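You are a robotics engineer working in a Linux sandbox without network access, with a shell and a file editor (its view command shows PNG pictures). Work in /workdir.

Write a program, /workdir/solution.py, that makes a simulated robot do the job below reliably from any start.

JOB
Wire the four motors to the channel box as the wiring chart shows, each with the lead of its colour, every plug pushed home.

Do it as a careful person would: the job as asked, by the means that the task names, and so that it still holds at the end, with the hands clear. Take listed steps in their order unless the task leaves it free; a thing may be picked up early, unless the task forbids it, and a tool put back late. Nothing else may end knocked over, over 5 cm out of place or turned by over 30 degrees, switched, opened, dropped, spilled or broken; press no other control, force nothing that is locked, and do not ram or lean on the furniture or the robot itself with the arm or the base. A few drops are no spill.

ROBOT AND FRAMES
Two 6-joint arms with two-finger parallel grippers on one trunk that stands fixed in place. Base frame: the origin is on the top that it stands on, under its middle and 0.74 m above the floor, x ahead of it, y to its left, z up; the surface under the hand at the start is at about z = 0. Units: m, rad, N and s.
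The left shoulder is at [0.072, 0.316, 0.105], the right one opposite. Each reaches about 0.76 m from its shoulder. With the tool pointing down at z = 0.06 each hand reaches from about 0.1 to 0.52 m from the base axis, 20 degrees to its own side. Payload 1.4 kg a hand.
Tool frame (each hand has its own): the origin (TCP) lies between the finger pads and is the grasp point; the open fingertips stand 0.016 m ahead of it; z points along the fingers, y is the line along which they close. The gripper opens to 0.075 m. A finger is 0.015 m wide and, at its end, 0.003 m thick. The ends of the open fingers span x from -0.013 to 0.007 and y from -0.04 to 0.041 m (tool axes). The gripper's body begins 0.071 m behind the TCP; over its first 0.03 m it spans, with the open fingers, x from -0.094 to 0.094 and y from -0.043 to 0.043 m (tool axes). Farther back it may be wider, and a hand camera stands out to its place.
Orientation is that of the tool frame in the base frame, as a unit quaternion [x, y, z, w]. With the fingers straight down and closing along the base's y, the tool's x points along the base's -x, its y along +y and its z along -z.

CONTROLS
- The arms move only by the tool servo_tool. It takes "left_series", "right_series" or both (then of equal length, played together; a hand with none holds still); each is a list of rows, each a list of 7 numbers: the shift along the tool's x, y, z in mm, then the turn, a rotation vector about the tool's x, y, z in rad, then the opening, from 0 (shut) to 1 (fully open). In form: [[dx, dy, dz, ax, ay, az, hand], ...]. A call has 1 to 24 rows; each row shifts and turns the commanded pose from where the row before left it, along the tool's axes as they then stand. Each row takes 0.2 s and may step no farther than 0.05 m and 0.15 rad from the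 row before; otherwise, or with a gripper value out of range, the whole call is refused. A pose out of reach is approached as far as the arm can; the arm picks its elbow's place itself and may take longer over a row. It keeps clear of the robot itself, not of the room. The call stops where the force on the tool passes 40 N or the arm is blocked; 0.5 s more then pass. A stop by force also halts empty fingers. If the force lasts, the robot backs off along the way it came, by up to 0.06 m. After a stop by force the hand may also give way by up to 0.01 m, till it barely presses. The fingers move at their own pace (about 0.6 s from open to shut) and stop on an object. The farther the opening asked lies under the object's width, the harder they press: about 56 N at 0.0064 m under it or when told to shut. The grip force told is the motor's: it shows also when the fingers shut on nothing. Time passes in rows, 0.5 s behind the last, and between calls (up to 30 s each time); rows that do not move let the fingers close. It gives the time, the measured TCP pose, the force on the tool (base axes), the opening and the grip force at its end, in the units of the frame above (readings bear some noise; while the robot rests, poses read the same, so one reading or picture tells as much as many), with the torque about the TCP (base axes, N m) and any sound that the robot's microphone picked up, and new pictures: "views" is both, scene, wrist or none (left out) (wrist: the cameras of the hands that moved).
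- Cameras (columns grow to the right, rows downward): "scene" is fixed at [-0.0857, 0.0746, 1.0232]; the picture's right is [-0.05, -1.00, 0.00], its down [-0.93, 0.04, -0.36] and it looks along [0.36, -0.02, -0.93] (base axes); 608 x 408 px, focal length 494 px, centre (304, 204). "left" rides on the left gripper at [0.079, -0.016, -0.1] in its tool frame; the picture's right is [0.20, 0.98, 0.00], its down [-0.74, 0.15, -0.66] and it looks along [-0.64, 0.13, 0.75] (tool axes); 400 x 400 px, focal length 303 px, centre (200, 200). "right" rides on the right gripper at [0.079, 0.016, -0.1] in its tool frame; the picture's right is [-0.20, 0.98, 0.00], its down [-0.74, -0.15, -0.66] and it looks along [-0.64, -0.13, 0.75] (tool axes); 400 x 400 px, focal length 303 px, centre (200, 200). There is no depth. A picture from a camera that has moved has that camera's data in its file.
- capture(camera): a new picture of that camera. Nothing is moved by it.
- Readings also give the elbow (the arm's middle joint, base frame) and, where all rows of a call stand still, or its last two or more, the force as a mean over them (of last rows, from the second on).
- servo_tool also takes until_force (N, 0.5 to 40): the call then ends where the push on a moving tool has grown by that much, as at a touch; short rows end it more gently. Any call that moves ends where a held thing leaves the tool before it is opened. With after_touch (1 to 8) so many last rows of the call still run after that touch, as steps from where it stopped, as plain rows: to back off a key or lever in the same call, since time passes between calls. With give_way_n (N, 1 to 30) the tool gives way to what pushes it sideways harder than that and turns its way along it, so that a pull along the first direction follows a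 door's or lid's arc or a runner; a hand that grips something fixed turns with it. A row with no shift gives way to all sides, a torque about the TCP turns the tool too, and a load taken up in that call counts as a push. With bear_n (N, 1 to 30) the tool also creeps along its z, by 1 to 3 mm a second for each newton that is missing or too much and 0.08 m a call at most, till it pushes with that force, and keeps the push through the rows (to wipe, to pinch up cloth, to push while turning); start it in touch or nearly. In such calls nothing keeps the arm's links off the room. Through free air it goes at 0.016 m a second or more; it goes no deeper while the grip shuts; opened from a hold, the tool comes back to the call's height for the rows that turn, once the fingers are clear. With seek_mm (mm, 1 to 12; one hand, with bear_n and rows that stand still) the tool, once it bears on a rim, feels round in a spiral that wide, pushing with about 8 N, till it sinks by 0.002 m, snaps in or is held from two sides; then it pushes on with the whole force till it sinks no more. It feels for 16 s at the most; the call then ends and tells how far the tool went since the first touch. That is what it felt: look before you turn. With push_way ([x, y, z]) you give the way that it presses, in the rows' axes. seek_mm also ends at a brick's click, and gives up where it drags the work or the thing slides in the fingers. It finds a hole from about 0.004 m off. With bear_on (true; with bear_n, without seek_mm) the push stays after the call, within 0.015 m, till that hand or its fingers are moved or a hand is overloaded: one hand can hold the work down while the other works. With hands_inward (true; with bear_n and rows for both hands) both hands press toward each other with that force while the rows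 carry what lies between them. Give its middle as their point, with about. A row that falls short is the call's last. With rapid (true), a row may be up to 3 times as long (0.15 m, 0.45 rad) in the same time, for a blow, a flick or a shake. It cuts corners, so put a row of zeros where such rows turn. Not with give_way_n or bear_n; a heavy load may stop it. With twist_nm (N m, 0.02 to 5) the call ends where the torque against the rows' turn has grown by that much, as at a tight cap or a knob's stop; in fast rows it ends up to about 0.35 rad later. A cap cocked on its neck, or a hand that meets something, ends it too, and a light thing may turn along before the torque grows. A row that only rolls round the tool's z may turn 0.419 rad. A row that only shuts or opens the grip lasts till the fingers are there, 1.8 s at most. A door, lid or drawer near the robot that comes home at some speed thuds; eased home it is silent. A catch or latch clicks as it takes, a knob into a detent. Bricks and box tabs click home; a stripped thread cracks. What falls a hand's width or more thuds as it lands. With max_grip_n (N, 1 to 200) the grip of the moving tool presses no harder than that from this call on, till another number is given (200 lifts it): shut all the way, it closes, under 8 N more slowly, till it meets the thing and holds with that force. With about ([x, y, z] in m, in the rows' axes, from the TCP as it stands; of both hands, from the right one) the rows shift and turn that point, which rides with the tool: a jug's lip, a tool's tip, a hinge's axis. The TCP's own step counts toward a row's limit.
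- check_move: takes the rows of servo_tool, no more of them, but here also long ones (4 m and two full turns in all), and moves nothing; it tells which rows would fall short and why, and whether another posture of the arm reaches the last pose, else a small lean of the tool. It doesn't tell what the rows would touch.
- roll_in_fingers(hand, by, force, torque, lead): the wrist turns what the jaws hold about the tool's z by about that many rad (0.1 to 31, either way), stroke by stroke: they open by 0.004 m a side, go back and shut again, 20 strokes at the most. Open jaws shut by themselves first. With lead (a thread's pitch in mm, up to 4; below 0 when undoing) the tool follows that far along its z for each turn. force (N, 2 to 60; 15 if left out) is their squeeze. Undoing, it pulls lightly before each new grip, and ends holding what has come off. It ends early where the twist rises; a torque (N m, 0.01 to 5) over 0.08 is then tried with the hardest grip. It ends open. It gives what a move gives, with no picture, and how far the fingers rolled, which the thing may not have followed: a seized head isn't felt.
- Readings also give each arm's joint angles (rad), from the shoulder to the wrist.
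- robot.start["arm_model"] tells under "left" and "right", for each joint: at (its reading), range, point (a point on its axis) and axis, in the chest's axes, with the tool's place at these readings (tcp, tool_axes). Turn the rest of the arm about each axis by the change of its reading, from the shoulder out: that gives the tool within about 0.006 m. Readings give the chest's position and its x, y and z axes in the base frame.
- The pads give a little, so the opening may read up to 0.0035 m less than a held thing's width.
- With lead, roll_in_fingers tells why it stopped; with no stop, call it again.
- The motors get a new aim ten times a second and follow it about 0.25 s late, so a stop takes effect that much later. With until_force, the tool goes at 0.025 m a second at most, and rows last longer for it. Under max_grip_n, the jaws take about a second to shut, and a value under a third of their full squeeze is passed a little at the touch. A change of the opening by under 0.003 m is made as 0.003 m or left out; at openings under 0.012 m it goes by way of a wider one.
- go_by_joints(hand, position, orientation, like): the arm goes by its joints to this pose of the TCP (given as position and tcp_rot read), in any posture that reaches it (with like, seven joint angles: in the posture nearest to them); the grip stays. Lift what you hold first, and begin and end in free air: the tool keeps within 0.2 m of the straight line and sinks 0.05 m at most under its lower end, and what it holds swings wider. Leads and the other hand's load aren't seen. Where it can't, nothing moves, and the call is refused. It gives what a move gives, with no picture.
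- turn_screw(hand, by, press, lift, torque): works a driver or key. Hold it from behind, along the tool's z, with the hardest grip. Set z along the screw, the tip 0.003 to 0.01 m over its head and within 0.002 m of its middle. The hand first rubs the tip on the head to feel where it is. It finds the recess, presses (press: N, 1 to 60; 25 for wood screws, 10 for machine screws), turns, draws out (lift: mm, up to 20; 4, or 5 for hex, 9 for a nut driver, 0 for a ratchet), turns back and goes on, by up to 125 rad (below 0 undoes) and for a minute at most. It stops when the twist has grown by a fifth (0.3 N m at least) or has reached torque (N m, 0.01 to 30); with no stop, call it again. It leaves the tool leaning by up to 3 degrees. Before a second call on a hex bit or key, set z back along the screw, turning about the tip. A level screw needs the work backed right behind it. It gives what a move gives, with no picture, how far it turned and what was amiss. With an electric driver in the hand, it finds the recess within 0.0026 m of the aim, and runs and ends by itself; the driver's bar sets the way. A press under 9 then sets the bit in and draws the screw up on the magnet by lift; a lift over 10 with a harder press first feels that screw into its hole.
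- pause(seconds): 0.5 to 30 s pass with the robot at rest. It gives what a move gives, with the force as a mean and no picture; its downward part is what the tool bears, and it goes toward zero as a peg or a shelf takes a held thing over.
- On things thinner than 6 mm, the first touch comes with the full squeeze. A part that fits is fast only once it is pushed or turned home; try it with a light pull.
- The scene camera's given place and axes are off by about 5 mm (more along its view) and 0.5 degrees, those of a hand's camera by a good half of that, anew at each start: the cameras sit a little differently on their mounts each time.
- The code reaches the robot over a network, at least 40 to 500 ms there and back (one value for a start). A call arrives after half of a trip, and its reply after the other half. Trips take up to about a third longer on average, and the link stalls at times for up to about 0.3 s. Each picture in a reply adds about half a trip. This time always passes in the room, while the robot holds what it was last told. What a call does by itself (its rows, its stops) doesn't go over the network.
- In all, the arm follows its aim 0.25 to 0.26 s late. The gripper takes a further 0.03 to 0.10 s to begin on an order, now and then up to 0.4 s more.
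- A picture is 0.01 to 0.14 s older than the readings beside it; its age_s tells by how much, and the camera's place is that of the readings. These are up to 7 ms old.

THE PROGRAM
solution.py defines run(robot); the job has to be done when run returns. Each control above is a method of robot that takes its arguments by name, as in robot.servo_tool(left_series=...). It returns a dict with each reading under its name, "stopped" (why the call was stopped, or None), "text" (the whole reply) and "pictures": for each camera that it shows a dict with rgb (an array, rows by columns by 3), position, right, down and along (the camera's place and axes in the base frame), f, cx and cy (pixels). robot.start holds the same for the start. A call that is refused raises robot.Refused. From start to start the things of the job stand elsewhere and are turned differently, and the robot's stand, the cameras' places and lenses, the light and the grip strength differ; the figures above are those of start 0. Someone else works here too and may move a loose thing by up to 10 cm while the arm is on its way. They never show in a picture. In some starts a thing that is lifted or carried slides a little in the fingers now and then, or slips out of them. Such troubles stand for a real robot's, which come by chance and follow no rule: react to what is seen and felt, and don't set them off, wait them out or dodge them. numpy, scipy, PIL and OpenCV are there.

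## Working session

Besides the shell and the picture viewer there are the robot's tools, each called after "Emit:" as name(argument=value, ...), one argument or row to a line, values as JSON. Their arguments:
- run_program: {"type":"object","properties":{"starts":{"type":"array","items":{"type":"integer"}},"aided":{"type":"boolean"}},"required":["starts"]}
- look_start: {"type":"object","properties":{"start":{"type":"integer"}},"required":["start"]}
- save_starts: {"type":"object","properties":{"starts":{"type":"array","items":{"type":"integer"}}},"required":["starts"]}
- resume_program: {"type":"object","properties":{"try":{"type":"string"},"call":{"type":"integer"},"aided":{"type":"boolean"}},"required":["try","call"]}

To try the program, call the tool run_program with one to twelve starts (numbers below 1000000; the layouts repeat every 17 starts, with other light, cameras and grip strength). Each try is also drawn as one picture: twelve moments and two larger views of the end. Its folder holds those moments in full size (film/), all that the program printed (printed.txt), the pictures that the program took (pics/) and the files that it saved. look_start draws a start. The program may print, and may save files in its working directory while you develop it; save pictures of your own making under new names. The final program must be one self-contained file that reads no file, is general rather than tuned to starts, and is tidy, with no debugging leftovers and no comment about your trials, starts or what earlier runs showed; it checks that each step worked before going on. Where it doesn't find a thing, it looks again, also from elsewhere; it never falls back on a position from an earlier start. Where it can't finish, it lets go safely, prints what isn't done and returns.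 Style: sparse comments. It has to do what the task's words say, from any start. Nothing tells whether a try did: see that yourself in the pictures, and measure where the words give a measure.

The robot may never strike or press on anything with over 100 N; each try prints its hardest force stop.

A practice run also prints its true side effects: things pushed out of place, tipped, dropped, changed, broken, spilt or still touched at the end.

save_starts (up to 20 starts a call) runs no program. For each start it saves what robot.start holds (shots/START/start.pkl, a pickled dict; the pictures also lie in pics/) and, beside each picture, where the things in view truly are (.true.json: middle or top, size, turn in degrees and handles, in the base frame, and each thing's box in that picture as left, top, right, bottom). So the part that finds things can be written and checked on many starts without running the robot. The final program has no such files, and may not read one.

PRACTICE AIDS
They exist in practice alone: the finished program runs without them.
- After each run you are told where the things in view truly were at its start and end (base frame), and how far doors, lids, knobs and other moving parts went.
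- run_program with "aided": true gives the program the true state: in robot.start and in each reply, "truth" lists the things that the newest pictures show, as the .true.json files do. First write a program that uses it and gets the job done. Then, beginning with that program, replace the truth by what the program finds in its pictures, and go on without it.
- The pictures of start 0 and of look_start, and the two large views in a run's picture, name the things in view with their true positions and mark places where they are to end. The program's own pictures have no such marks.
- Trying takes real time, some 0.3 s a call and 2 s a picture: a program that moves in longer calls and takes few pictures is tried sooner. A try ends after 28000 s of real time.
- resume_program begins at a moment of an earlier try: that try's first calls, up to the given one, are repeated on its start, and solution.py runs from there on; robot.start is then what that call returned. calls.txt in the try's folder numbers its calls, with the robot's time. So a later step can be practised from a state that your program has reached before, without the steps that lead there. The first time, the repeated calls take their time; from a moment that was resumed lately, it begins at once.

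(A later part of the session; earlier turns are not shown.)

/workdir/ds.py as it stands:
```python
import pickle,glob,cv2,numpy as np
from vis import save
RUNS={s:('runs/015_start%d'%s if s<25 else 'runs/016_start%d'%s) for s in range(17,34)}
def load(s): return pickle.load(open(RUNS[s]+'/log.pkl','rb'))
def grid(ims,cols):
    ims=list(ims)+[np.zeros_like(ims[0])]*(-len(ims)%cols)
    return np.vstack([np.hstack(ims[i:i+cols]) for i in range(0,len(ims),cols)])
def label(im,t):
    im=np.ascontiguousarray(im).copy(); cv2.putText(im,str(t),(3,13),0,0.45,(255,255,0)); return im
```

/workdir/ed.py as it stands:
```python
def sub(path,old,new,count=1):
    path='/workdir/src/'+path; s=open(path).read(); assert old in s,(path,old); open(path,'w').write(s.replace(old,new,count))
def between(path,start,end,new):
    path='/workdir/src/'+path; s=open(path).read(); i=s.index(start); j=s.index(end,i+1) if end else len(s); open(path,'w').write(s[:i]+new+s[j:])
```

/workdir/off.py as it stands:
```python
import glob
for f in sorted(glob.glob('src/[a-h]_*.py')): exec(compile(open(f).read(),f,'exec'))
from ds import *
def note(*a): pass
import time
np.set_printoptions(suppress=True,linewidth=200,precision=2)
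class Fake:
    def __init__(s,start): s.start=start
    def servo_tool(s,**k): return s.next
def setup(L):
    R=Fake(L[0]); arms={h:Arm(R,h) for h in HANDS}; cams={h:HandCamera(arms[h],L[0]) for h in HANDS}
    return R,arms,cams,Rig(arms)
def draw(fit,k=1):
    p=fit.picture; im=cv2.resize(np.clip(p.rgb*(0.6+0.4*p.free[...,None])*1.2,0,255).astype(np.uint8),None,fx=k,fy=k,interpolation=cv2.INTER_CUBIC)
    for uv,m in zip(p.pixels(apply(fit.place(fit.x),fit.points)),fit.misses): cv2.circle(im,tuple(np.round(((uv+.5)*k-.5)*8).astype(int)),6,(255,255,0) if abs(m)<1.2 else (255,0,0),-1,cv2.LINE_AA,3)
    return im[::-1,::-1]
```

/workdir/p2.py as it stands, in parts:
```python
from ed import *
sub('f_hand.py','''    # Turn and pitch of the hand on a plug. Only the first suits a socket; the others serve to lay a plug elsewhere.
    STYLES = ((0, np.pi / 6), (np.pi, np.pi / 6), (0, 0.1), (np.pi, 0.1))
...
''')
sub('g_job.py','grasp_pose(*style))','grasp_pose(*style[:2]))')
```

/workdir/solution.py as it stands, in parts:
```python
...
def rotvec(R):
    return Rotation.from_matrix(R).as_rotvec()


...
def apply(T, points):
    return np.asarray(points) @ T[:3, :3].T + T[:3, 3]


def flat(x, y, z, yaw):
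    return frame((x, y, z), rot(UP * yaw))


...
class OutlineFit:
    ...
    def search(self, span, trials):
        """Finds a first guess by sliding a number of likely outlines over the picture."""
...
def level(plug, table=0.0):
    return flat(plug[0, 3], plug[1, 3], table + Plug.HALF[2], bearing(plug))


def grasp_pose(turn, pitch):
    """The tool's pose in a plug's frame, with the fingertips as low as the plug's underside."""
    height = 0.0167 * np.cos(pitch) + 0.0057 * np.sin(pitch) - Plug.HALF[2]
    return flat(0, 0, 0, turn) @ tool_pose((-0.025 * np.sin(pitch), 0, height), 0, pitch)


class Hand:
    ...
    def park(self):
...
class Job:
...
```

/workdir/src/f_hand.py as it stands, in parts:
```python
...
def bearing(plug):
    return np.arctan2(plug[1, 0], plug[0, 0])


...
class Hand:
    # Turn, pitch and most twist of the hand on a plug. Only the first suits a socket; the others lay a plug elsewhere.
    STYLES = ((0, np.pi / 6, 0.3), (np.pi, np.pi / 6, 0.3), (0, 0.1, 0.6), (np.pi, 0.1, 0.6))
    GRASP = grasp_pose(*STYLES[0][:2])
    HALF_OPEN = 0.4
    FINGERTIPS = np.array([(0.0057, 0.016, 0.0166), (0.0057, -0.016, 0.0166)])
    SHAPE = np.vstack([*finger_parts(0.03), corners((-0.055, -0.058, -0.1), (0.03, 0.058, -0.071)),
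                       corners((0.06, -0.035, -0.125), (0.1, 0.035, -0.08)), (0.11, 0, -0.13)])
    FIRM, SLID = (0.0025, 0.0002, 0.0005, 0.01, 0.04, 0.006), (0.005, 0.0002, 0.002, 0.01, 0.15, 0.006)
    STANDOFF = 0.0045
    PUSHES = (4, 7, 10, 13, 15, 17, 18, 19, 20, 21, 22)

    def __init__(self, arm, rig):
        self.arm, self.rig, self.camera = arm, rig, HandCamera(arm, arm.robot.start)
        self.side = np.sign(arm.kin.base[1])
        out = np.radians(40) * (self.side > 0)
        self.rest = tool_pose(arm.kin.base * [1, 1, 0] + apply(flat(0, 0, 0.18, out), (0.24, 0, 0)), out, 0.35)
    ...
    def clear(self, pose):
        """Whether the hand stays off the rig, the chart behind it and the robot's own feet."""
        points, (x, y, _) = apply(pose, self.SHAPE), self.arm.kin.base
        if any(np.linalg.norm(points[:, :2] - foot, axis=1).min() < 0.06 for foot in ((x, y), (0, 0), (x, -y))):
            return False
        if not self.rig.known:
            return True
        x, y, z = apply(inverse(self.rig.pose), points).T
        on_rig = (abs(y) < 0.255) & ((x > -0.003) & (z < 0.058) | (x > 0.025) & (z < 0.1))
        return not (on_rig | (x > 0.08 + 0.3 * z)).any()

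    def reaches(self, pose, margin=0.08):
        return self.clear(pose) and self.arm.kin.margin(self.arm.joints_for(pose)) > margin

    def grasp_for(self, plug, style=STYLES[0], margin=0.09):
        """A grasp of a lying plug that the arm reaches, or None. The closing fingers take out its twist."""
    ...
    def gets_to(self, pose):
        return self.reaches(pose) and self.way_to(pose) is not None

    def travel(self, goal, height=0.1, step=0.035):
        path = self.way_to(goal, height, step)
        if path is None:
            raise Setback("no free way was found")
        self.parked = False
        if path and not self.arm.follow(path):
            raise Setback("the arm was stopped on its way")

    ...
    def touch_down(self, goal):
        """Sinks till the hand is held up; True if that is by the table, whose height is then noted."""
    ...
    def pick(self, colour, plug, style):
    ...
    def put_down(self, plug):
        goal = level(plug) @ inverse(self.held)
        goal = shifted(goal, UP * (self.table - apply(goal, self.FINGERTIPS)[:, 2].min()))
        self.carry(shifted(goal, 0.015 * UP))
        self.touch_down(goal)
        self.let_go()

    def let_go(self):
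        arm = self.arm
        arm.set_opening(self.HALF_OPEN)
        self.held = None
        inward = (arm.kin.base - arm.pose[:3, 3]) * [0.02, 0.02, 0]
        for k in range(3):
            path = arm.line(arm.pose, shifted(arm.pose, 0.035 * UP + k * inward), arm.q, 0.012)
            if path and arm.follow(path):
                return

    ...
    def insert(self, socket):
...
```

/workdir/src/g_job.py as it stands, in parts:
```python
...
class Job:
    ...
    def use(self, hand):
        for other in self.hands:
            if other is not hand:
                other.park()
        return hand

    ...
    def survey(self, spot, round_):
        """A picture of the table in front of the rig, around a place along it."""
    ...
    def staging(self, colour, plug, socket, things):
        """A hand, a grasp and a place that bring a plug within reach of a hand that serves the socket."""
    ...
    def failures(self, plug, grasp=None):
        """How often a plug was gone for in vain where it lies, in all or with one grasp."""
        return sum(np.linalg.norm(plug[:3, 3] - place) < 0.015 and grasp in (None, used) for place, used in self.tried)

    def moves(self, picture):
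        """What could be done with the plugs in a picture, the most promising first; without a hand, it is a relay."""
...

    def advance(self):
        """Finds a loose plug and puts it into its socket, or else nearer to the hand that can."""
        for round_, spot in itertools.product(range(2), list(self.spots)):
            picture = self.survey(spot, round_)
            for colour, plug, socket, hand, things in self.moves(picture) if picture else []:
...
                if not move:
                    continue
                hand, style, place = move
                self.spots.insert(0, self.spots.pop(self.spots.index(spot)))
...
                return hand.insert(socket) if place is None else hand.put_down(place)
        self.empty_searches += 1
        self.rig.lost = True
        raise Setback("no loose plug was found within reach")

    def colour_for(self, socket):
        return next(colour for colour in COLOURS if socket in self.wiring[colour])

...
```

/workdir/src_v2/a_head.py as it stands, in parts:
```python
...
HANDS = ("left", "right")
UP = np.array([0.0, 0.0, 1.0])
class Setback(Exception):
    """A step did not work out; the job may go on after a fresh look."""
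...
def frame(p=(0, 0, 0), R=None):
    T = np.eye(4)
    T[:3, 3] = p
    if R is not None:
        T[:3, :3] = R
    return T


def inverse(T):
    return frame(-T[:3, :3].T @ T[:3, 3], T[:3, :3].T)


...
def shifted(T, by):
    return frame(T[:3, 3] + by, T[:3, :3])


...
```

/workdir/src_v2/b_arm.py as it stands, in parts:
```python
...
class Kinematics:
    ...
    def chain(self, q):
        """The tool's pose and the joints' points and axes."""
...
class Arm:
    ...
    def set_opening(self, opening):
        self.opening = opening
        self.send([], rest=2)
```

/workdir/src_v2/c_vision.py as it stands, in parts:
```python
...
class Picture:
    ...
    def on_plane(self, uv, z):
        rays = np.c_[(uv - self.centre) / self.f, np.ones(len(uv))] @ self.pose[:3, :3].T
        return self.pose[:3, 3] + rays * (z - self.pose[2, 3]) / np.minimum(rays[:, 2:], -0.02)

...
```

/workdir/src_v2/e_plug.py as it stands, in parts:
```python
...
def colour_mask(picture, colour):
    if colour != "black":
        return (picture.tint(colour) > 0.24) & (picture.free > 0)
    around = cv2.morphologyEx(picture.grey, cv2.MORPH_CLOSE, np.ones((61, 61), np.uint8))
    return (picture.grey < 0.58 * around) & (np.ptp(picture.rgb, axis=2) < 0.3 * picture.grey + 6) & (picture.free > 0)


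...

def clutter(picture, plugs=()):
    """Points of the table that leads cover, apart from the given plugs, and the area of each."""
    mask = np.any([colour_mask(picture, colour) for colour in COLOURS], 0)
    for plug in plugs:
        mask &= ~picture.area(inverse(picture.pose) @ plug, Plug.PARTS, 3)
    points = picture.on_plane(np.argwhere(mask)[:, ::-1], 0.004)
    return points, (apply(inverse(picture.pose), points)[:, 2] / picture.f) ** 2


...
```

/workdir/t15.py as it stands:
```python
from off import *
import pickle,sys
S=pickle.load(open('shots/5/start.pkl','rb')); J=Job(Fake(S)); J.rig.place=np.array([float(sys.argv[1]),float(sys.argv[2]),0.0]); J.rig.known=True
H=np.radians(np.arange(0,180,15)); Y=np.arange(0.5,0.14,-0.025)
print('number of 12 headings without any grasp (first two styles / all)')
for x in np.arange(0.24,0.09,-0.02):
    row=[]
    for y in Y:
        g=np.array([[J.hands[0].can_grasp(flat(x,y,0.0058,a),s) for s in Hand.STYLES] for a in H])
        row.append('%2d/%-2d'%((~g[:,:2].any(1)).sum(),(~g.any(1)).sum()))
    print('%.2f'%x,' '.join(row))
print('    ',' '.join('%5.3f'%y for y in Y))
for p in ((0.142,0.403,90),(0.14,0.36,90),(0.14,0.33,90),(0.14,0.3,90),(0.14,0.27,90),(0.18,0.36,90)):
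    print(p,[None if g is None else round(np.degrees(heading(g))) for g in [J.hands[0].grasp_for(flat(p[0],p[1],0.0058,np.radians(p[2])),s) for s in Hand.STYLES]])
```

```bash
cd /workdir && cat src/[a-h]_*.py > solution.py && cat >> solution.py <<'E'

import re,pickle
def note(*a): pass
def run(robot):
    J=Job(robot); rng=np.random.default_rng(0); D=[]
    for h in J.hands: h.park()
    for n in range(260):
        h=J.hands[n%3==2]; A=h.arm
        b,rel,pitch,z=rng.uniform(-1.2,1.2),rng.uniform(-1.8,1.8),rng.choice([0.0,0.1,0.3,0.52]),rng.choice([0,0,0.045,0.1])
        def probe(rs):
            rows=[];C=A.command; Gs=[]
            for r in rs:
                T=level(flat(*(A.kin.base*[1,1,0]+apply(flat(0,0,0,b),(r,0,0))),b+rel),z)@grasp_pose(0,pitch); Gs.append(T)
                rows.append(np.r_[C[:3,:3].T@(T[:3,3]-C[:3,3])*1000,rotvec(C[:3,:3].T@T[:3,:3]),1].tolist()); C=T
            t=robot.check_move(**{A.hand+'_series':rows})['text']; m=re.search(r'\(row (\d+): ([^;]*)',t)
            k=int(m.group(1))-1 if m else len(rs)-1
            return k,bool(m and 'body' in m.group(2)),Gs[k]
        rs=np.r_[0.3,np.arange(0.25,0.035,-0.01)]
        k,body,_=probe(rs)
        if k<2 or not body: continue
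        rs=np.r_[0.3,0.26,rs[k]+np.arange(0.012,-0.003,-0.001)]
        k,body,T=probe(rs)
        if k>2 and body: D.append(dict(hand=A.hand,b=b,rel=rel,pitch=pitch,z=z,r=rs[k],T=T,base=A.kin.base))
    pickle.dump(D,open('bound.pkl','wb')); print(len(D))
E
```

```text
(no output)
```

Emit:
run_program(
  starts=[15],
  aided=true,
)

```text
start 15: the program ran to its end; ended at 119 s after 510 calls; force stops 0; side effects: none; picture: runs/027_start15/film.png
truly, at the start (base frame, m): blue lead middle [0.167, 0.251, 0.01]; blue plug middle [0.191, 0.36, 0.006], turned 8.0 degrees; red lead middle [0.225, -0.089, 0.01]; red plug middle [0.209, 0.02, 0.006], turned 20.0 degrees; red plug middle [0.249, 0.02, 0.006], turned 8.0 degrees; green lead middle [0.26, 0.214, 0.01]; green plug middle [0.239, 0.321, 0.006], turned 23.0 degrees; green plug middle [0.279, 0.323, 0.006], turned 10.0 degrees; black lead middle [0.15, -0.103, 0.01]; black plug middle [0.139, 0.006, 0.006], turned 18.0 degrees; black plug middle [0.179, 0.004, 0.006], turned 5.0 degrees; motor test rig middle [0.386, 0.064, 0.045], turned -89.0 degrees; teal club t-shirt middle [0.269, -0.481, 0.032], its own corners (two of the hem, then the upper outer ends) [[0.265, -0.402, 0.001], [0.273, -0.474, 0.001], [0.171, -0.53, 0.001], [0.346, -0.426, 0.001]], the middle of its top edge [0.247, -0.565, 0.005], 20% lying open; wiring chart middle [0.557, 0.027, 0.133], turned -92.0 degrees
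truly, at the end (base frame, m): blue lead middle [0.167, 0.251, 0.01]; blue plug middle [0.152, 0.36, 0.006], turned 20.0 degrees; blue plug middle [0.191, 0.36, 0.006], turned 8.0 degrees; red lead middle [0.225, -0.089, 0.01]; red plug middle [0.209, 0.02, 0.006], turned 20.0 degrees; red plug middle [0.249, 0.02, 0.006], turned 8.0 degrees; green lead middle [0.26, 0.214, 0.01]; green plug middle [0.239, 0.321, 0.006], turned 23.0 degrees; green plug middle [0.279, 0.323, 0.006], turned 10.0 degrees; black lead middle [0.15, -0.103, 0.01]; black plug middle [0.139, 0.006, 0.006], turned 18.0 degrees; black plug middle [0.179, 0.004, 0.006], turned 5.0 degrees; teal club t-shirt middle [0.269, -0.481, 0.032], its own corners (two of the hem, then the upper outer ends) [[0.265, -0.402, 0.001], [0.273, -0.474, 0.001], [0.171, -0.53, 0.001], [0.346, -0.426, 0.001]], the middle of its top edge [0.247, -0.565, 0.005], 20% lying open; motor test rig middle [0.386, 0.064, 0.045], turned -89.0 degrees; wiring chart middle [0.557, 0.027, 0.133], turned -92.0 degrees
245
```

```bash
cd /workdir && cat > t16.py <<'E'
from off import *
import pickle
import matplotlib; matplotlib.use('Agg'); import matplotlib.pyplot as plt
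D=pickle.load(open('runs/027_start15/bound.pkl','rb'))
fig,ax=plt.subplots(2,4,figsize=(16,8))
for i,h in enumerate(HANDS):
  for j,p in enumerate((0,0.1,0.3,0.52)):
    for z,c in ((0,'r'),(0.045,'g'),(0.1,'b')):
        S=[d for d in D if d['hand']==h and d['pitch']==p and d['z']==z]
        ax[i,j].plot([np.degrees(d['rel']) for d in S],[d['r'] for d in S],c+'o')
    ax[i,j].set_title('%s %.2f'%(h,p)); ax[i,j].set_ylim(0.06,0.24); ax[i,j].set_xlim(-105,105); ax[i,j].grid()
plt.tight_layout(); plt.savefig('v/a.png',dpi=90)
E
python t16.py
```

```text
Traceback (most recent call last):
  File "/workdir/t16.py", line 3, in <module>
    import matplotlib; matplotlib.use('Agg'); import matplotlib.pyplot as plt
    ^^^^^^^^^^^^^^^^^
ModuleNotFoundError: No module named 'matplotlib'
```

View /workdir/v/a.png

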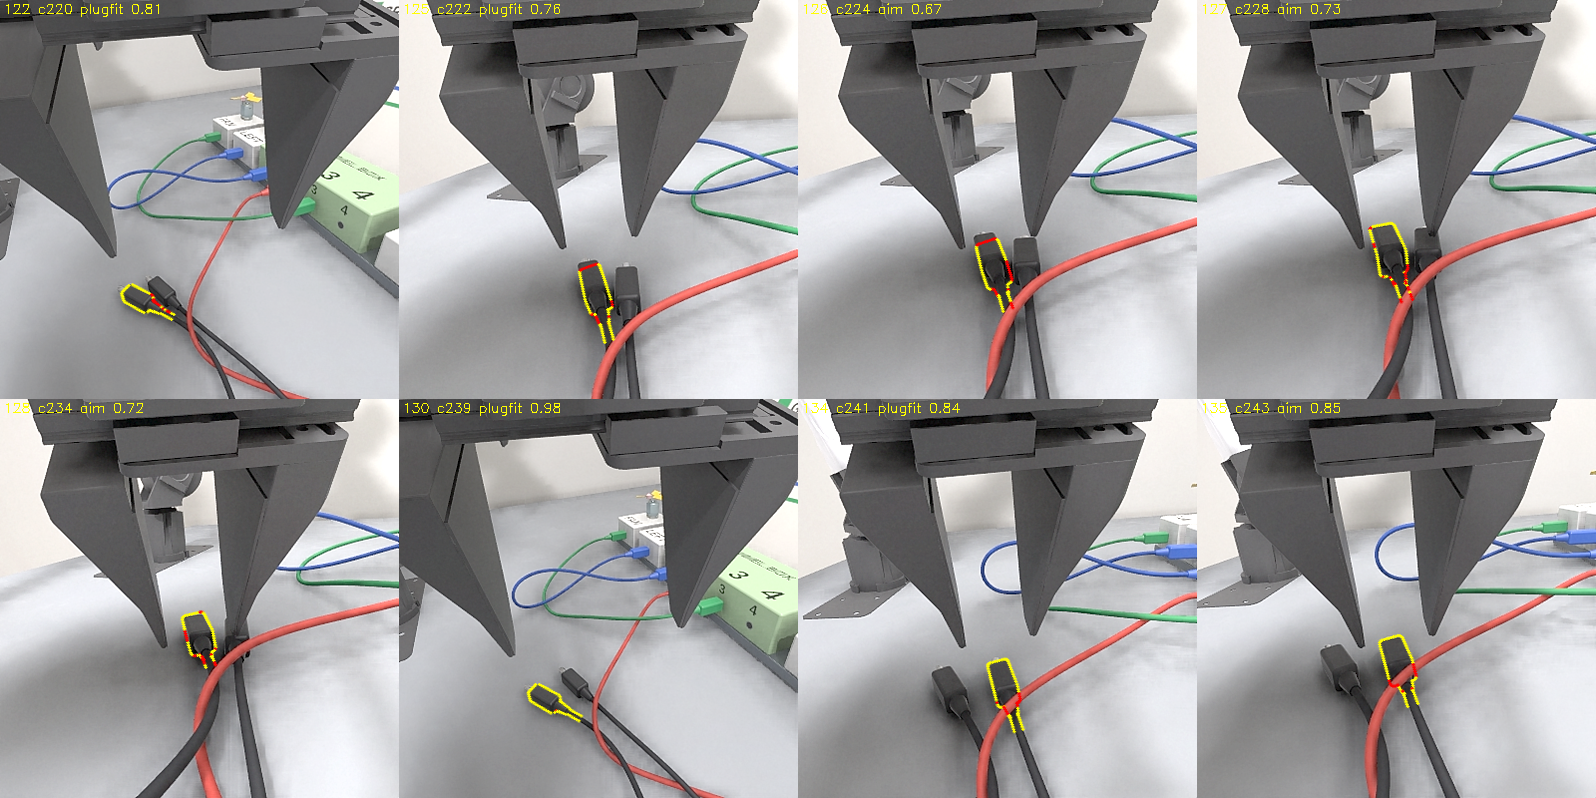

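```bash
cd /workdir && cat > t16.py <<'E'
from off import *
import pickle
from scipy.optimize import least_squares
D=pickle.load(open('runs/027_start15/bound.pkl','rb'))
for p in (0,0.1,0.3,0.52):
    S=sorted((round(np.degrees(d['rel'])*(1 if d['hand']=='left' else -1)),round(d['r']*1000),int(d['z']*1000),d['hand'][0]) for d in D if d['pitch']==p)
    print(p,' '.join('%d:%d%s'%(a,r,{0:'',45:"'",100:'"'}[z]) for a,r,z,h in S))
def clearance(x,d,T):
    s=1 if d['hand']=='left' else -1
    P=np.array([(x[0],x[1]*s,x[2]),(x[4],x[5],x[6]),(x[4],-x[5],x[6])])
    return (np.linalg.norm(apply(T,P)[:,:2]-d['base'][:2],axis=1)-[x[3],x[7],x[7]]).min()
def bound(x,d):
    out=np.array([np.cos(d['b']),np.sin(d['b']),0])
    for dr in np.arange(0.08,-0.08,-0.001):
        if clearance(x,d,shifted(d['T'],dr*out))<0: return dr
    return -0.08
x0=np.array([0.079,-0.016,-0.1,0.08,0,0.058,-0.085,0.07])
r=least_squares(lambda x:np.array([clearance(x,d,d['T']) for d in D]),x0,loss='soft_l1',f_scale=0.002)
print(r.x*1000); e=np.array([bound(r.x,d) for d in D])*1000; print(np.percentile(e,[0,2,10,50,90,98,100]),np.percentile(r.fun*1000,[0,2,10,50,90,98,100]))
for k in np.argsort(e)[:8].tolist()+np.argsort(e)[-8:].tolist(): d=D[k]; print(round(e[k]),d['hand'],round(np.degrees(d['b'])),round(np.degrees(d['rel'])),d['pitch'],d['z'],round(d['r']*1000))
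E
python t16.py
```

```text
0 -96:106" -91:154 -85:124' -82:122 -78:121 -77:105" -75:121 -75:124' -70:118 -69:122' -67:149 -62:139 -57:109 -55:111' -53:116' -52:135' -51:107' -42:125 -39:123' -38:122' -38:138 -27:139' -21:160 -14:87" -10:92" -6:164 -5:91" -5:163 -4:163 -1:161 6:66" 11:144 12:64" 14:67" 19:122 24:117 27:126 28:81" 28:130 39:90' 47:97 48:102' 58:154 60:114 63:104" 63:116 66:105" 67:119' 71:122' 73:123 75:124' 79:125' 80:107" 81:125' 81:141 89:106" 91:127 92:127 94:127 95:127 97:126' 101:127'
0.1 -97:107" -88:106" -86:158 -84:124 -75:127' -68:123 -61:105" -60:119 -52:101" -49:99" -47:121 -46:124 -38:124' -36:130' -23:155' -17:158' -17:174 -16:174 -13:96" -12:176 -10:177 -5:178 -4:178 -3:160' 3:84" 7:166 15:146 16:70" 16:143 17:142 18:100' 24:78" 25:78" 25:133 31:131 33:105 38:90" 42:114' 43:93" 45:95" 45:106 50:111 50:111 51:112' 56:102" 56:102" 57:136 62:123' 64:123 64:125' 65:124' 69:107" 70:107" 76:128 82:108" 85:127 86:127 86:131 89:127 90:127
0.3 -101:130 -99:121' -88:128 -85:108" -85:108" -85:126' -79:128 -69:108" -63:129 -62:155 -56:105" -56:132' -53:126 -52:125 -48:126' -47:100" -47:126' -35:155 -33:160 -28:181 -23:178' -15:185' -11:201 -8:202 -6:129" -2:123" -2:125" -2:203 0:188' 1:117" 12:179 13:155' 14:68" 16:138' 16:138' 16:139' 16:165 19:112' 23:144 24:140 30:104' 30:105' 30:116 35:109' 36:112 43:120 48:123' 56:129' 61:132 64:106" 65:106" 65:107" 65:132 65:148 67:132 68:132 70:153 71:131 72:140 75:131' 80:129 97:158
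0.52 -88:135' -85:137 -82:128 -80:132 -72:131 -72:131 -68:159 -66:134 -63:141' -60:142' -56:131 -47:140' -46:140' -42:137' -40:136' -37:208 -36:93" -28:187' -27:134" -25:185 -23:195 -23:207 -21:166" -18:206 -17:173" -17:216' -15:209 -14:176" -3:184" -3:184" 8:139" 14:181' 18:80" 18:157 18:159 18:166' 18:166' 19:159 24:215 33:166 34:127' 34:139 35:170 38:141' 44:131 46:132 53:139' 54:135 57:136 58:136 61:135 62:135 66:137' 68:136' 70:131 76:132' 78:128 85:127 85:127 87:121' 87:126
[ 108.12  -16.59 -111.67   57.19   -0.65   57.03  -47.33   70.54]
[-80.  -55.6 -30.6  -0.   23.6  80.   80. ] [-41.42 -33.74 -18.89  -0.05  14.71  37.02  52.41]
-80 left 47 -37 0.52 0.0 208
-80 left -52 24 0.52 0.0 215
-67 right -20 28 0.52 0.045 187
-60 left -29 18 0.52 0.045 166
-60 left 27 18 0.52 0.045 166
-55 right -67 -28 0.0 0.0 130
-53 right -61 -25 0.1 0.0 133
-53 left 44 18 0.52 0.0 159
76 right -5 2 0.3 0.1 123
78 right 29 14 0.0 0.1 87
80 left 0 6 0.0 0.1 66
80 left 65 1 0.3 0.1 117
80 right 5 -12 0.0 0.1 64
80 right 30 -3 0.1 0.1 84
80 left -16 14 0.3 0.1 68
80 left 35 -13 0.1 0.1 96
```

```bash
cd /workdir && cat > t17.py <<'E'
from off import *
import pickle
from scipy.optimize import least_squares
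D=pickle.load(open('runs/027_start15/bound.pkl','rb'))
for h in HANDS:
  print(h)
  for d in sorted((d for d in D if d['hand']==h and d['z']<0.05 and abs(d['rel'])>1.0),key=lambda d:d['b']): print('%d/%d:%d%s'%(np.degrees(d['b']),np.degrees(d['rel']),d['r']*1000,"'"*(d['z']>0)),end=' ')
  print()
  for d in sorted((d for d in D if d['hand']==h and d['z']<0.05 and abs(d['rel'])<0.7),key=lambda d:d['b']):
    c=apply(d['T'],(0.079,-0.016*np.sign(d['base'][1]),-0.1))-d['base']*[1,1,0]
    print('%d/%d/%.1f:(%d,%d,%d)'%(np.degrees(d['b']),np.degrees(d['rel']),d['pitch'],*(c*1000)),end=' ')
  print()
E
python t17.py
```

```text
leftTraceback (most recent call last):
  File "/workdir/t17.py", line 7, in <module>
    for d in sorted((d for d in D if d['hand']==h and d['z']<0.05 and abs(d['rel'])>1.0),key=lambda d:d['b']): print('%d/%d:%d%s'%(np.degrees(d['b']),np.degrees(d['rel']),d['r']*1000,"'"*(d['z']>0)),end=' ')
                                                                                                                                                                                       ~~~^^~~~~~~~~~
TypeError: can't multiply sequence by non-int of type 'numpy.bool'
```

```bash
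cd /workdir && sed -i "s/\"'\"\*(d\['z'\]>0)/\"'\"*int(d['z']>0)/" t17.py && python t17.py
```

```text
left
-59/70:152 -51/71:139 -48/-85:123' -47/-62:138 -45/63:115 -43/58:135 -42/74:123' -42/91:126 -41/97:125' -41/88:126 -41/91:126 -33/-88:127 -31/90:126 -25/80:128 -24/61:131 -22/-72:130 -20/-67:122 -14/59:113 -12/84:126 -11/65:136' -11/95:126 -10/77:127 -9/70:130 -9/-74:126' -8/93:126 -4/68:135' -4/66:118' -3/66:131 -2/64:123' 0/65:131 4/70:130 9/-83:123 10/60:134 10/-63:140' 12/-60:141' 21/85:126 29/70:121' 33/72:122 34/-85:136 34/-69:121' 35/-78:127 36/85:130 37/-62:128 37/68:131 41/87:125 49/80:124' 51/81:140 52/64:124' 54/-68:158 59/65:147 67/57:153 
-67/-3/0.0:(22,-80,116) -64/34/0.5:(-61,-72,64) -58/0/0.3:(25,-72,134) -58/-4/0.0:(35,-75,116) -58/10/0.0:(10,-74,116) -56/16/0.1:(0,-72,108) -53/-9/0.1:(49,-68,108) -52/34/0.5:(-26,-110,64) -52/-15/0.3:(55,-48,134) -51/35/0.3:(-44,-68,134) -51/23/0.5:(10,-122,64) -49/-38/0.0:(61,-15,161) -47/18/0.3:(-30,-41,134) -45/15/0.3:(-8,-56,134) -44/-23/0.5:(74,-21,64) -42/35/0.3:(-31,-77,89) -29/17/0.5:(13,-70,109) -27/-15/0.1:(77,-29,108) -25/-25/0.5:(72,12,64) -19/14/0.1:(45,-57,108) -19/15/0.3:(17,-54,134) -18/-17/0.1:(66,-10,153) -18/15/0.3:(19,-54,134) -17/-5/0.0:(77,-32,116) -4/-35/0.1:(49,36,153) 2/-15/0.5:(77,22,64) 2/-7/0.3:(88,3,89) 8/-23/0.1:(61,30,153) 9/30/0.3:(37,-65,89) 12/-32/0.3:(45,58,89) 15/33/0.5:(49,-75,109) 18/0/0.0:(82,11,116) 21/38/0.0:(58,-43,161) 23/14/0.5:(72,-19,109) 23/-37/0.0:(31,52,161) 24/-28/0.3:(52,66,89) 25/-22/0.5:(56,67,64) 26/17/0.5:(66,-28,109) 26/-35/0.3:(24,71,89) 29/30/0.3:(48,-53,134) 30/-20/0.0:(63,51,116) 35/-3/0.1:(62,30,153) 36/23/0.0:(68,-7,116) 39/11/0.3:(80,16,89) 40/18/0.5:(65,-17,64) 44/17/0.5:(66,-11,64) 44/-4/0.1:(68,53,108) 47/-36/0.5:(15,112,64) 48/30/0.1:(85,5,108) 50/-37/0.1:(-6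,60,153) 53/27/0.0:(77,20,116) 54/17/0.1:(69,24,108) 54/-10/0.3:(45,74,89) 58/-17/0.1:(32,76,108) 63/-26/0.0:(8,64,161) 65/18/0.5:(68,13,64) 66/38/0.5:(105,6,109) 68/-37/0.0:(-8,74,116) 
right
-51/-87:120' -44/74:123' -35/77:120 -32/74:120 -14/84:125' -13/-62:134 -11/100:129 -9/69:117 -3/81:121 -3/-76:127 -2/82:127 7/-100:126' 12/71:130 13/59:118 14/-63:122 29/99:120' 31/-86:126 31/-85:126 47/-74:130' 48/80:131 48/66:133 48/-75:131' 51/91:153 56/66:148 59/-79:124' 60/62:154 61/-62:122' 61/-96:157 63/87:134' 67/86:157 
-67/-27/0.0:(73,-42,116) -60/-24/0.1:(73,-23,108) -57/16/0.5:(27,-84,109) -53/-19/0.0:(64,-17,116) -43/-16/0.3:(76,-8,89) -19/28/0.5:(44,-67,109) -10/17/0.5:(70,-38,64) 3/-7/0.1:(75,32,108) 6/23/0.3:(71,-21,134) 12/-33/0.5:(44,97,64) 13/-29/0.3:(-1,71,134) 17/-17/0.1:(4,46,153) 30/5/0.1:(70,50,108) 34/-12/0.3:(17,60,134) 42/12/0.1:(64,53,108) 46/-24/0.3:(-13,74,89) 52/2/0.3:(45,78,89) 55/-32/0.1:(-30,66,108) 60/-23/0.3:(-27,70,89) 
```

```bash
cd /workdir && cat > t16.py <<'E'
from off import *
import pickle
from scipy.optimize import least_squares
D=[d for d in pickle.load(open('runs/027_start15/bound.pkl','rb')) if d['z']<0.05 and abs(d['b'])<0.85]
def clearance(x,d,T):
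    s=1 if d['hand']=='left' else M
    P=np.array([(x[0],x[1]*s,x[2]),(x[4],x[5],x[6]),(x[4],-x[5],x[6]),(x[8],x[9]*s,x[10])])
    return (np.linalg.norm(apply(T,P)[:,:2]-d['base'][:2],axis=1)-[x[3],x[7],x[7],x[11]]).min()
def bound(x,d):
    out=np.array([np.cos(d['b']),np.sin(d['b']),0])
    for dr in np.arange(0.08,-0.08,-0.001):
        if clearance(x,d,shifted(d['T'],dr*out))<0: return dr
    return -0.08
for M in (1,-1):
  x0=np.array([0.079,-0.016,-0.1,0.08,0,0.058,-0.085,0.07,0.11,-0.02,-0.13,0.05])
  r=least_squares(lambda x:np.r_[[clearance(x,d,d['T']) for d in D],0.05*(x-x0)],x0,loss='soft_l1',f_scale=0.002)
  print(r.x*1000); e=np.array([bound(r.x,d) for d in D])*1000; print(len(D),np.percentile(e,[0,2,10,50,90,98,100]),np.percentile(r.fun*1000,[0,2,10,50,90,98,100]))
  for k in np.argsort(e)[:8].tolist()+np.argsort(e)[-8:].tolist(): d=D[k]; print(round(e[k]),d['hand'],round(np.degrees(d['b'])),round(np.degrees(d['rel'])),d['pitch'],d['z'],round(d['r']*1000),end=' | ')
  print()
E
python t16.py
```

```text
[  98.81  -18.35 -112.9    62.29   -3.28   48.33  -42.06   79.35  112.9     3.52 -148.82   49.42]
137 [-80.   -66.8  -14.4   -0.    14.    47.52  72.  ] [-41.53 -22.27  -6.07  -0.18   6.89  17.55  44.19]
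-80 right -10 18 0.52 0.0 206 | -79 left 47 -37 0.52 0.0 208 | -74 right 6 23 0.3 0.045 178 | -64 right -20 28 0.52 0.045 187 | -53 left 27 18 0.52 0.045 166 | -52 left -29 18 0.52 0.045 166 | -46 left 44 18 0.52 0.0 159 | -43 left 41 18 0.52 0.0 157 | 39 right 46 -24 0.3 0.0 140 | 42 right 35 -13 0.3 0.045 155 | 44 left -19 16 0.3 0.045 138 | 44 left -45 16 0.3 0.045 138 | 45 left -18 16 0.3 0.045 139 | 54 left -48 19 0.3 0.045 112 | 58 right 13 -30 0.3 0.045 104 | 72 right 17 -18 0.1 0.045 100 | 
[  51.84  -21.74 -168.46   70.55   -3.41   50.24  -44.56   77.53  104.38  -13.7  -122.28   58.11]
137 [-59.   -27.64  -7.4   -0.     4.    21.    39.  ] [-16.58 -12.12  -3.85  -0.13   4.52  22.35  37.07]
-59 left 47 -37 0.52 0.0 208 | -39 right 13 -33 0.52 0.0 166 | -37 left 48 31 0.1 0.0 131 | -24 left -48 -62 0.0 0.0 139 | -22 right 46 -24 0.3 0.0 140 | -19 right -48 -57 0.1 0.0 136 | -14 left 24 -28 0.3 0.0 181 | -12 left 34 -85 0.52 0.0 137 | 13 left -19 -17 0.1 0.045 158 | 16 left 35 -3 0.1 0.045 160 | 19 right 35 -13 0.3 0.045 155 | 20 left -45 16 0.3 0.045 138 | 21 left -19 16 0.3 0.045 138 | 21 left -18 16 0.3 0.045 139 | 26 left -48 19 0.3 0.045 112 | 39 right 17 -18 0.1 0.045 100 | 
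```

```bash
cd /workdir && cat > p3.py <<'E'
from ed import *
sub('f_hand.py','''    FIRM, SLID''','''    # Points of the left hand, each with the distance that the robot keeps between it and the arm's own upright axis.
    BULGES = np.array([(0.052, -0.022, -0.168, 0.073), (0.104, -0.014, -0.122, 0.062),
                       (-0.003, 0.05, -0.045, 0.08), (-0.003, -0.05, -0.045, 0.08)])
    FIRM, SLID''')
sub('f_hand.py','''        if any(np.linalg.norm(points[:, :2] - foot, axis=1).min() < 0.06 for foot in ((x, y), (0, 0), (x, -y))):
            return False
''','''        bulges = apply(pose, self.BULGES[:, :3] * [1, self.side, 1])
        if ((np.linalg.norm(bulges[:, :2] - (x, y), axis=1) < self.BULGES[:, 3]).any()
                or any(np.linalg.norm(points[:, :2] - foot, axis=1).min() < 0.06 for foot in ((0, 0), (x, -y)))):
            return False
''')
sub('f_hand.py','''    def let_go(self):''','''    def tug(self, start, end):
        """Pinches a cord with the tool at start and drags it along the table to end."""
        arm = self.arm
        arm.opening = self.HALF_OPEN
        self.travel(shifted(start, 0.03 * UP))
        self.touch_down(shifted(start, self.table * UP))
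        try:
            arm.set_opening(0)
            note('tug', arm.gap * 1000)
            if not 0.001 < arm.gap < 0.006:
                raise Setback("the fingers did not close on the cord")
            for pose in (start, end):
                arm.move(shifted(pose, 0.012 * UP), 0.008)
        finally:
            self.let_go()

    def let_go(self):''')
sub('e_plug.py','''def clutter(''','''def trace_cord(picture, colour, plug):
    """Poses along the cord behind a lying plug, with x toward the plug."""
    points = picture.on_plane(np.argwhere(colour_mask(picture, colour))[:, ::-1], 0.004)
    poses = [plug @ frame((-0.025, 0, 0))]
    for _ in range(10):
        x, y, _ = apply(inverse(poses[-1]), points).T
        onward = (abs(np.hypot(x, y) - 0.015) < 0.002) & (x < -0.011)
        if onward.sum() < 3:
            break
        x, y = np.median(x[onward]), np.median(y[onward])
        poses.append(poses[-1] @ flat(x, y, 0, np.arctan2(-y, -x)))
    return poses[1:]


def clutter(''')
between('g_job.py','    def advance(','    def colour_for(','''    def pull_out(self, cord):
        """Drags a plug toward the open table by its cord; False if no hand gets at that either."""
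        for spot, style, hand in itertools.product(sorted(cord, key=self.failures), Hand.STYLES, self.hands):
            grasp = hand.grasp_for(spot, style)
            if grasp is None:
                continue
            start = level(spot) @ grasp
            for back, x in itertools.product((0.06, 0.03), (-0.12, -0.09, -0.15)):
                off = apply(inverse(self.rig.pose) @ spot, (-back, 0, 0))[0] - x
                end = shifted(start, -back * spot[:3, 0] - np.clip(off, -0.1, 0.1) * self.rig.pose[:3, 0])
                if hand.reaches(end) and hand.gets_to(shifted(start, 0.03 * UP)):
                    self.tried.append((spot[:3, 3], None))
                    note('do', 'tug', hand.arm.hand, Hand.STYLES.index(style), start[:2, 3] * 1000, end[:2, 3] * 1000)
                    self.use(hand).tug(start, end)
                    return True
        return False

    def advance(self):
        """Finds a loose plug and puts it into its socket, or else nearer to the hand that can."""
        cords = []
        for round_, spot in itertools.product(range(2), list(self.spots)):
            picture = self.survey(spot, round_)
            for colour, plug, socket, hand, things in self.moves(picture) if picture else []:
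                move = (hand, Hand.STYLES[0], None) if hand else self.staging(colour, plug, socket, things)
                if not move or self.failures(plug) > 3:
                    cords.append(trace_cord(picture, colour, level(plug)))
                    continue
                hand, style, place = move
                self.spots.insert(0, self.spots.pop(self.spots.index(spot)))
                self.tried.append((plug[:3, 3], (hand, style)))
                note('do', colour, socket, hand.arm.hand, plug[:2, 3] * 1000, np.degrees(bearing(plug)), *([] if place is None else [Hand.STYLES.index(style), 'to', place[:2, 3] * 1000, np.degrees(bearing(place))]))
                self.use(hand).pick(colour, plug, style)
                return hand.insert(socket) if place is None else hand.put_down(place)
        if not any(self.pull_out(cord) for cord in sorted(cords, key=len, reverse=True)):
            self.empty_searches += 1
            self.rig.lost, self.tried = True, []
            raise Setback("no loose plug was found within reach")

''')
E
python p3.py && python t15.py 0.345 0.135 && cat > t14.py <<'E'
from off import *
import pickle,re,glob
S=pickle.load(open('shots/5/start.pkl','rb')); K={h:Kinematics(S,h) for h in HANDS}
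rows=[]
for f in glob.glob('runs/02[0-4]*/replies.txt'):
    txt=open(f).read(); bad={int(m) for m in re.findall(r'--- (\d+) [^\n]*\n(?:(?!---).*\n)*?.*out of reach',txt)}
    for n,h,q in re.findall(r'LAG (\d+) (\w+) q (\[[^\]]*\])',txt):
        q=np.array(eval(q)); T,P,A=K[h].chain(q)
        B=apply(T,Hand.BULGES[:,:3]*[1,np.sign(K[h].base[1]),1]); c=(np.linalg.norm(B[:,:2]-K[h].base[:2],axis=1)-Hand.BULGES[:,3])
        rows.append((round(c.min()*1000),int(c.argmin()),f[5:16],int(n),h,round(T[2,3]*1000),int(n) in bad))
print([r for r in sorted(rows) if not r[-1] and r[2]!='021_start25'][:14]); print([r[0] for r in rows if r[-1]])
E
python t14.py; sh mk.sh
```

```text
number of 12 headings without any grasp (first two styles / all)
0.24  0/0   0/0   0/0   0/0   0/0   1/0   0/0   1/0   0/0   1/0   0/0   1/0   0/0   0/0   0/0 
0.22  0/0   0/0   0/0   0/0   0/0   1/0   1/0   1/0   2/0   1/0   1/0   1/0   0/0   0/0   0/0 
0.20  0/0   0/0   0/0   1/0   1/0   1/0   2/0   1/0   2/0   2/0   1/0   2/0   1/0   0/0   0/0 
0.18  0/0   0/0   1/0   1/0   1/0   2/0   5/0  12/1  12/1  12/0   5/0   2/0   1/0   1/0   1/0 
0.16  0/0   0/0   1/0   1/0   2/0  10/0  12/6  12/7  12/10 12/7  12/6  10/0   2/0   1/0   1/0 
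0.14  0/0   1/0   1/0   2/0  10/0  12/6  12/12 12/12 12/12 12/12 12/12 12/6  10/0   2/0   1/0 
0.12  0/0   1/0   1/0   2/0  12/3  12/12 12/12 12/12 12/12 12/12 12/12 12/12 12/3   1/0   1/0 
0.10  0/0   1/0   2/0   6/0  12/6  12/12 12/12 12/12 12/12 12/12 12/12 12/12 12/6   6/0   2/0 
     0.500 0.475 0.450 0.425 0.400 0.375 0.350 0.325 0.300 0.275 0.250 0.225 0.200 0.175 0.150
(0.142, 0.403, 90) [-9, None, 0, -154]
(0.14, 0.36, 90) [None, None, None, None]
(0.14, 0.33, 90) [None, None, None, None]
(0.14, 0.3, 90) [None, None, None, None]
(0.14, 0.27, 90) [None, None, None, None]
(0.18, 0.36, 90) [17, None, 0, 180]
[(2, 1, '024_start40', 8, 'left', 109, False), (3, 1, '024_start40', 9, 'left', 110, False), (5, 2, '021_start24', 233, 'left', 52, False), (6, 1, '024_start36', 8, 'left', 116, False), (6, 1, '024_start36', 9, 'left', 116, False), (7, 2, '021_start24', 234, 'left', 54, False), (7, 2, '021_start24', 241, 'left', 15, False), (9, 2, '021_start24', 238, 'left', 16, False), (9, 2, '021_start24', 239, 'left', 15, False), (9, 2, '021_start24', 240, 'left', 15, False), (11, 2, '021_start24', 235, 'left', 33, False), (11, 2, '021_start24', 236, 'left', 33, False), (12, 1, '024_start40', 6, 'left', 132, False), (12, 1, '024_start40', 7, 'left', 132, False)]
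[376, 376, 376, -2, -4, -2, -3, -6, -2, -3, -4, -5, -4, -3, -2, -4, -4, -7, -4, -6, -6, -3, -7, -4, -3, -7, -5, -3, -1, -1, -4, -5, -5, -8, 374, 388, 105]
```

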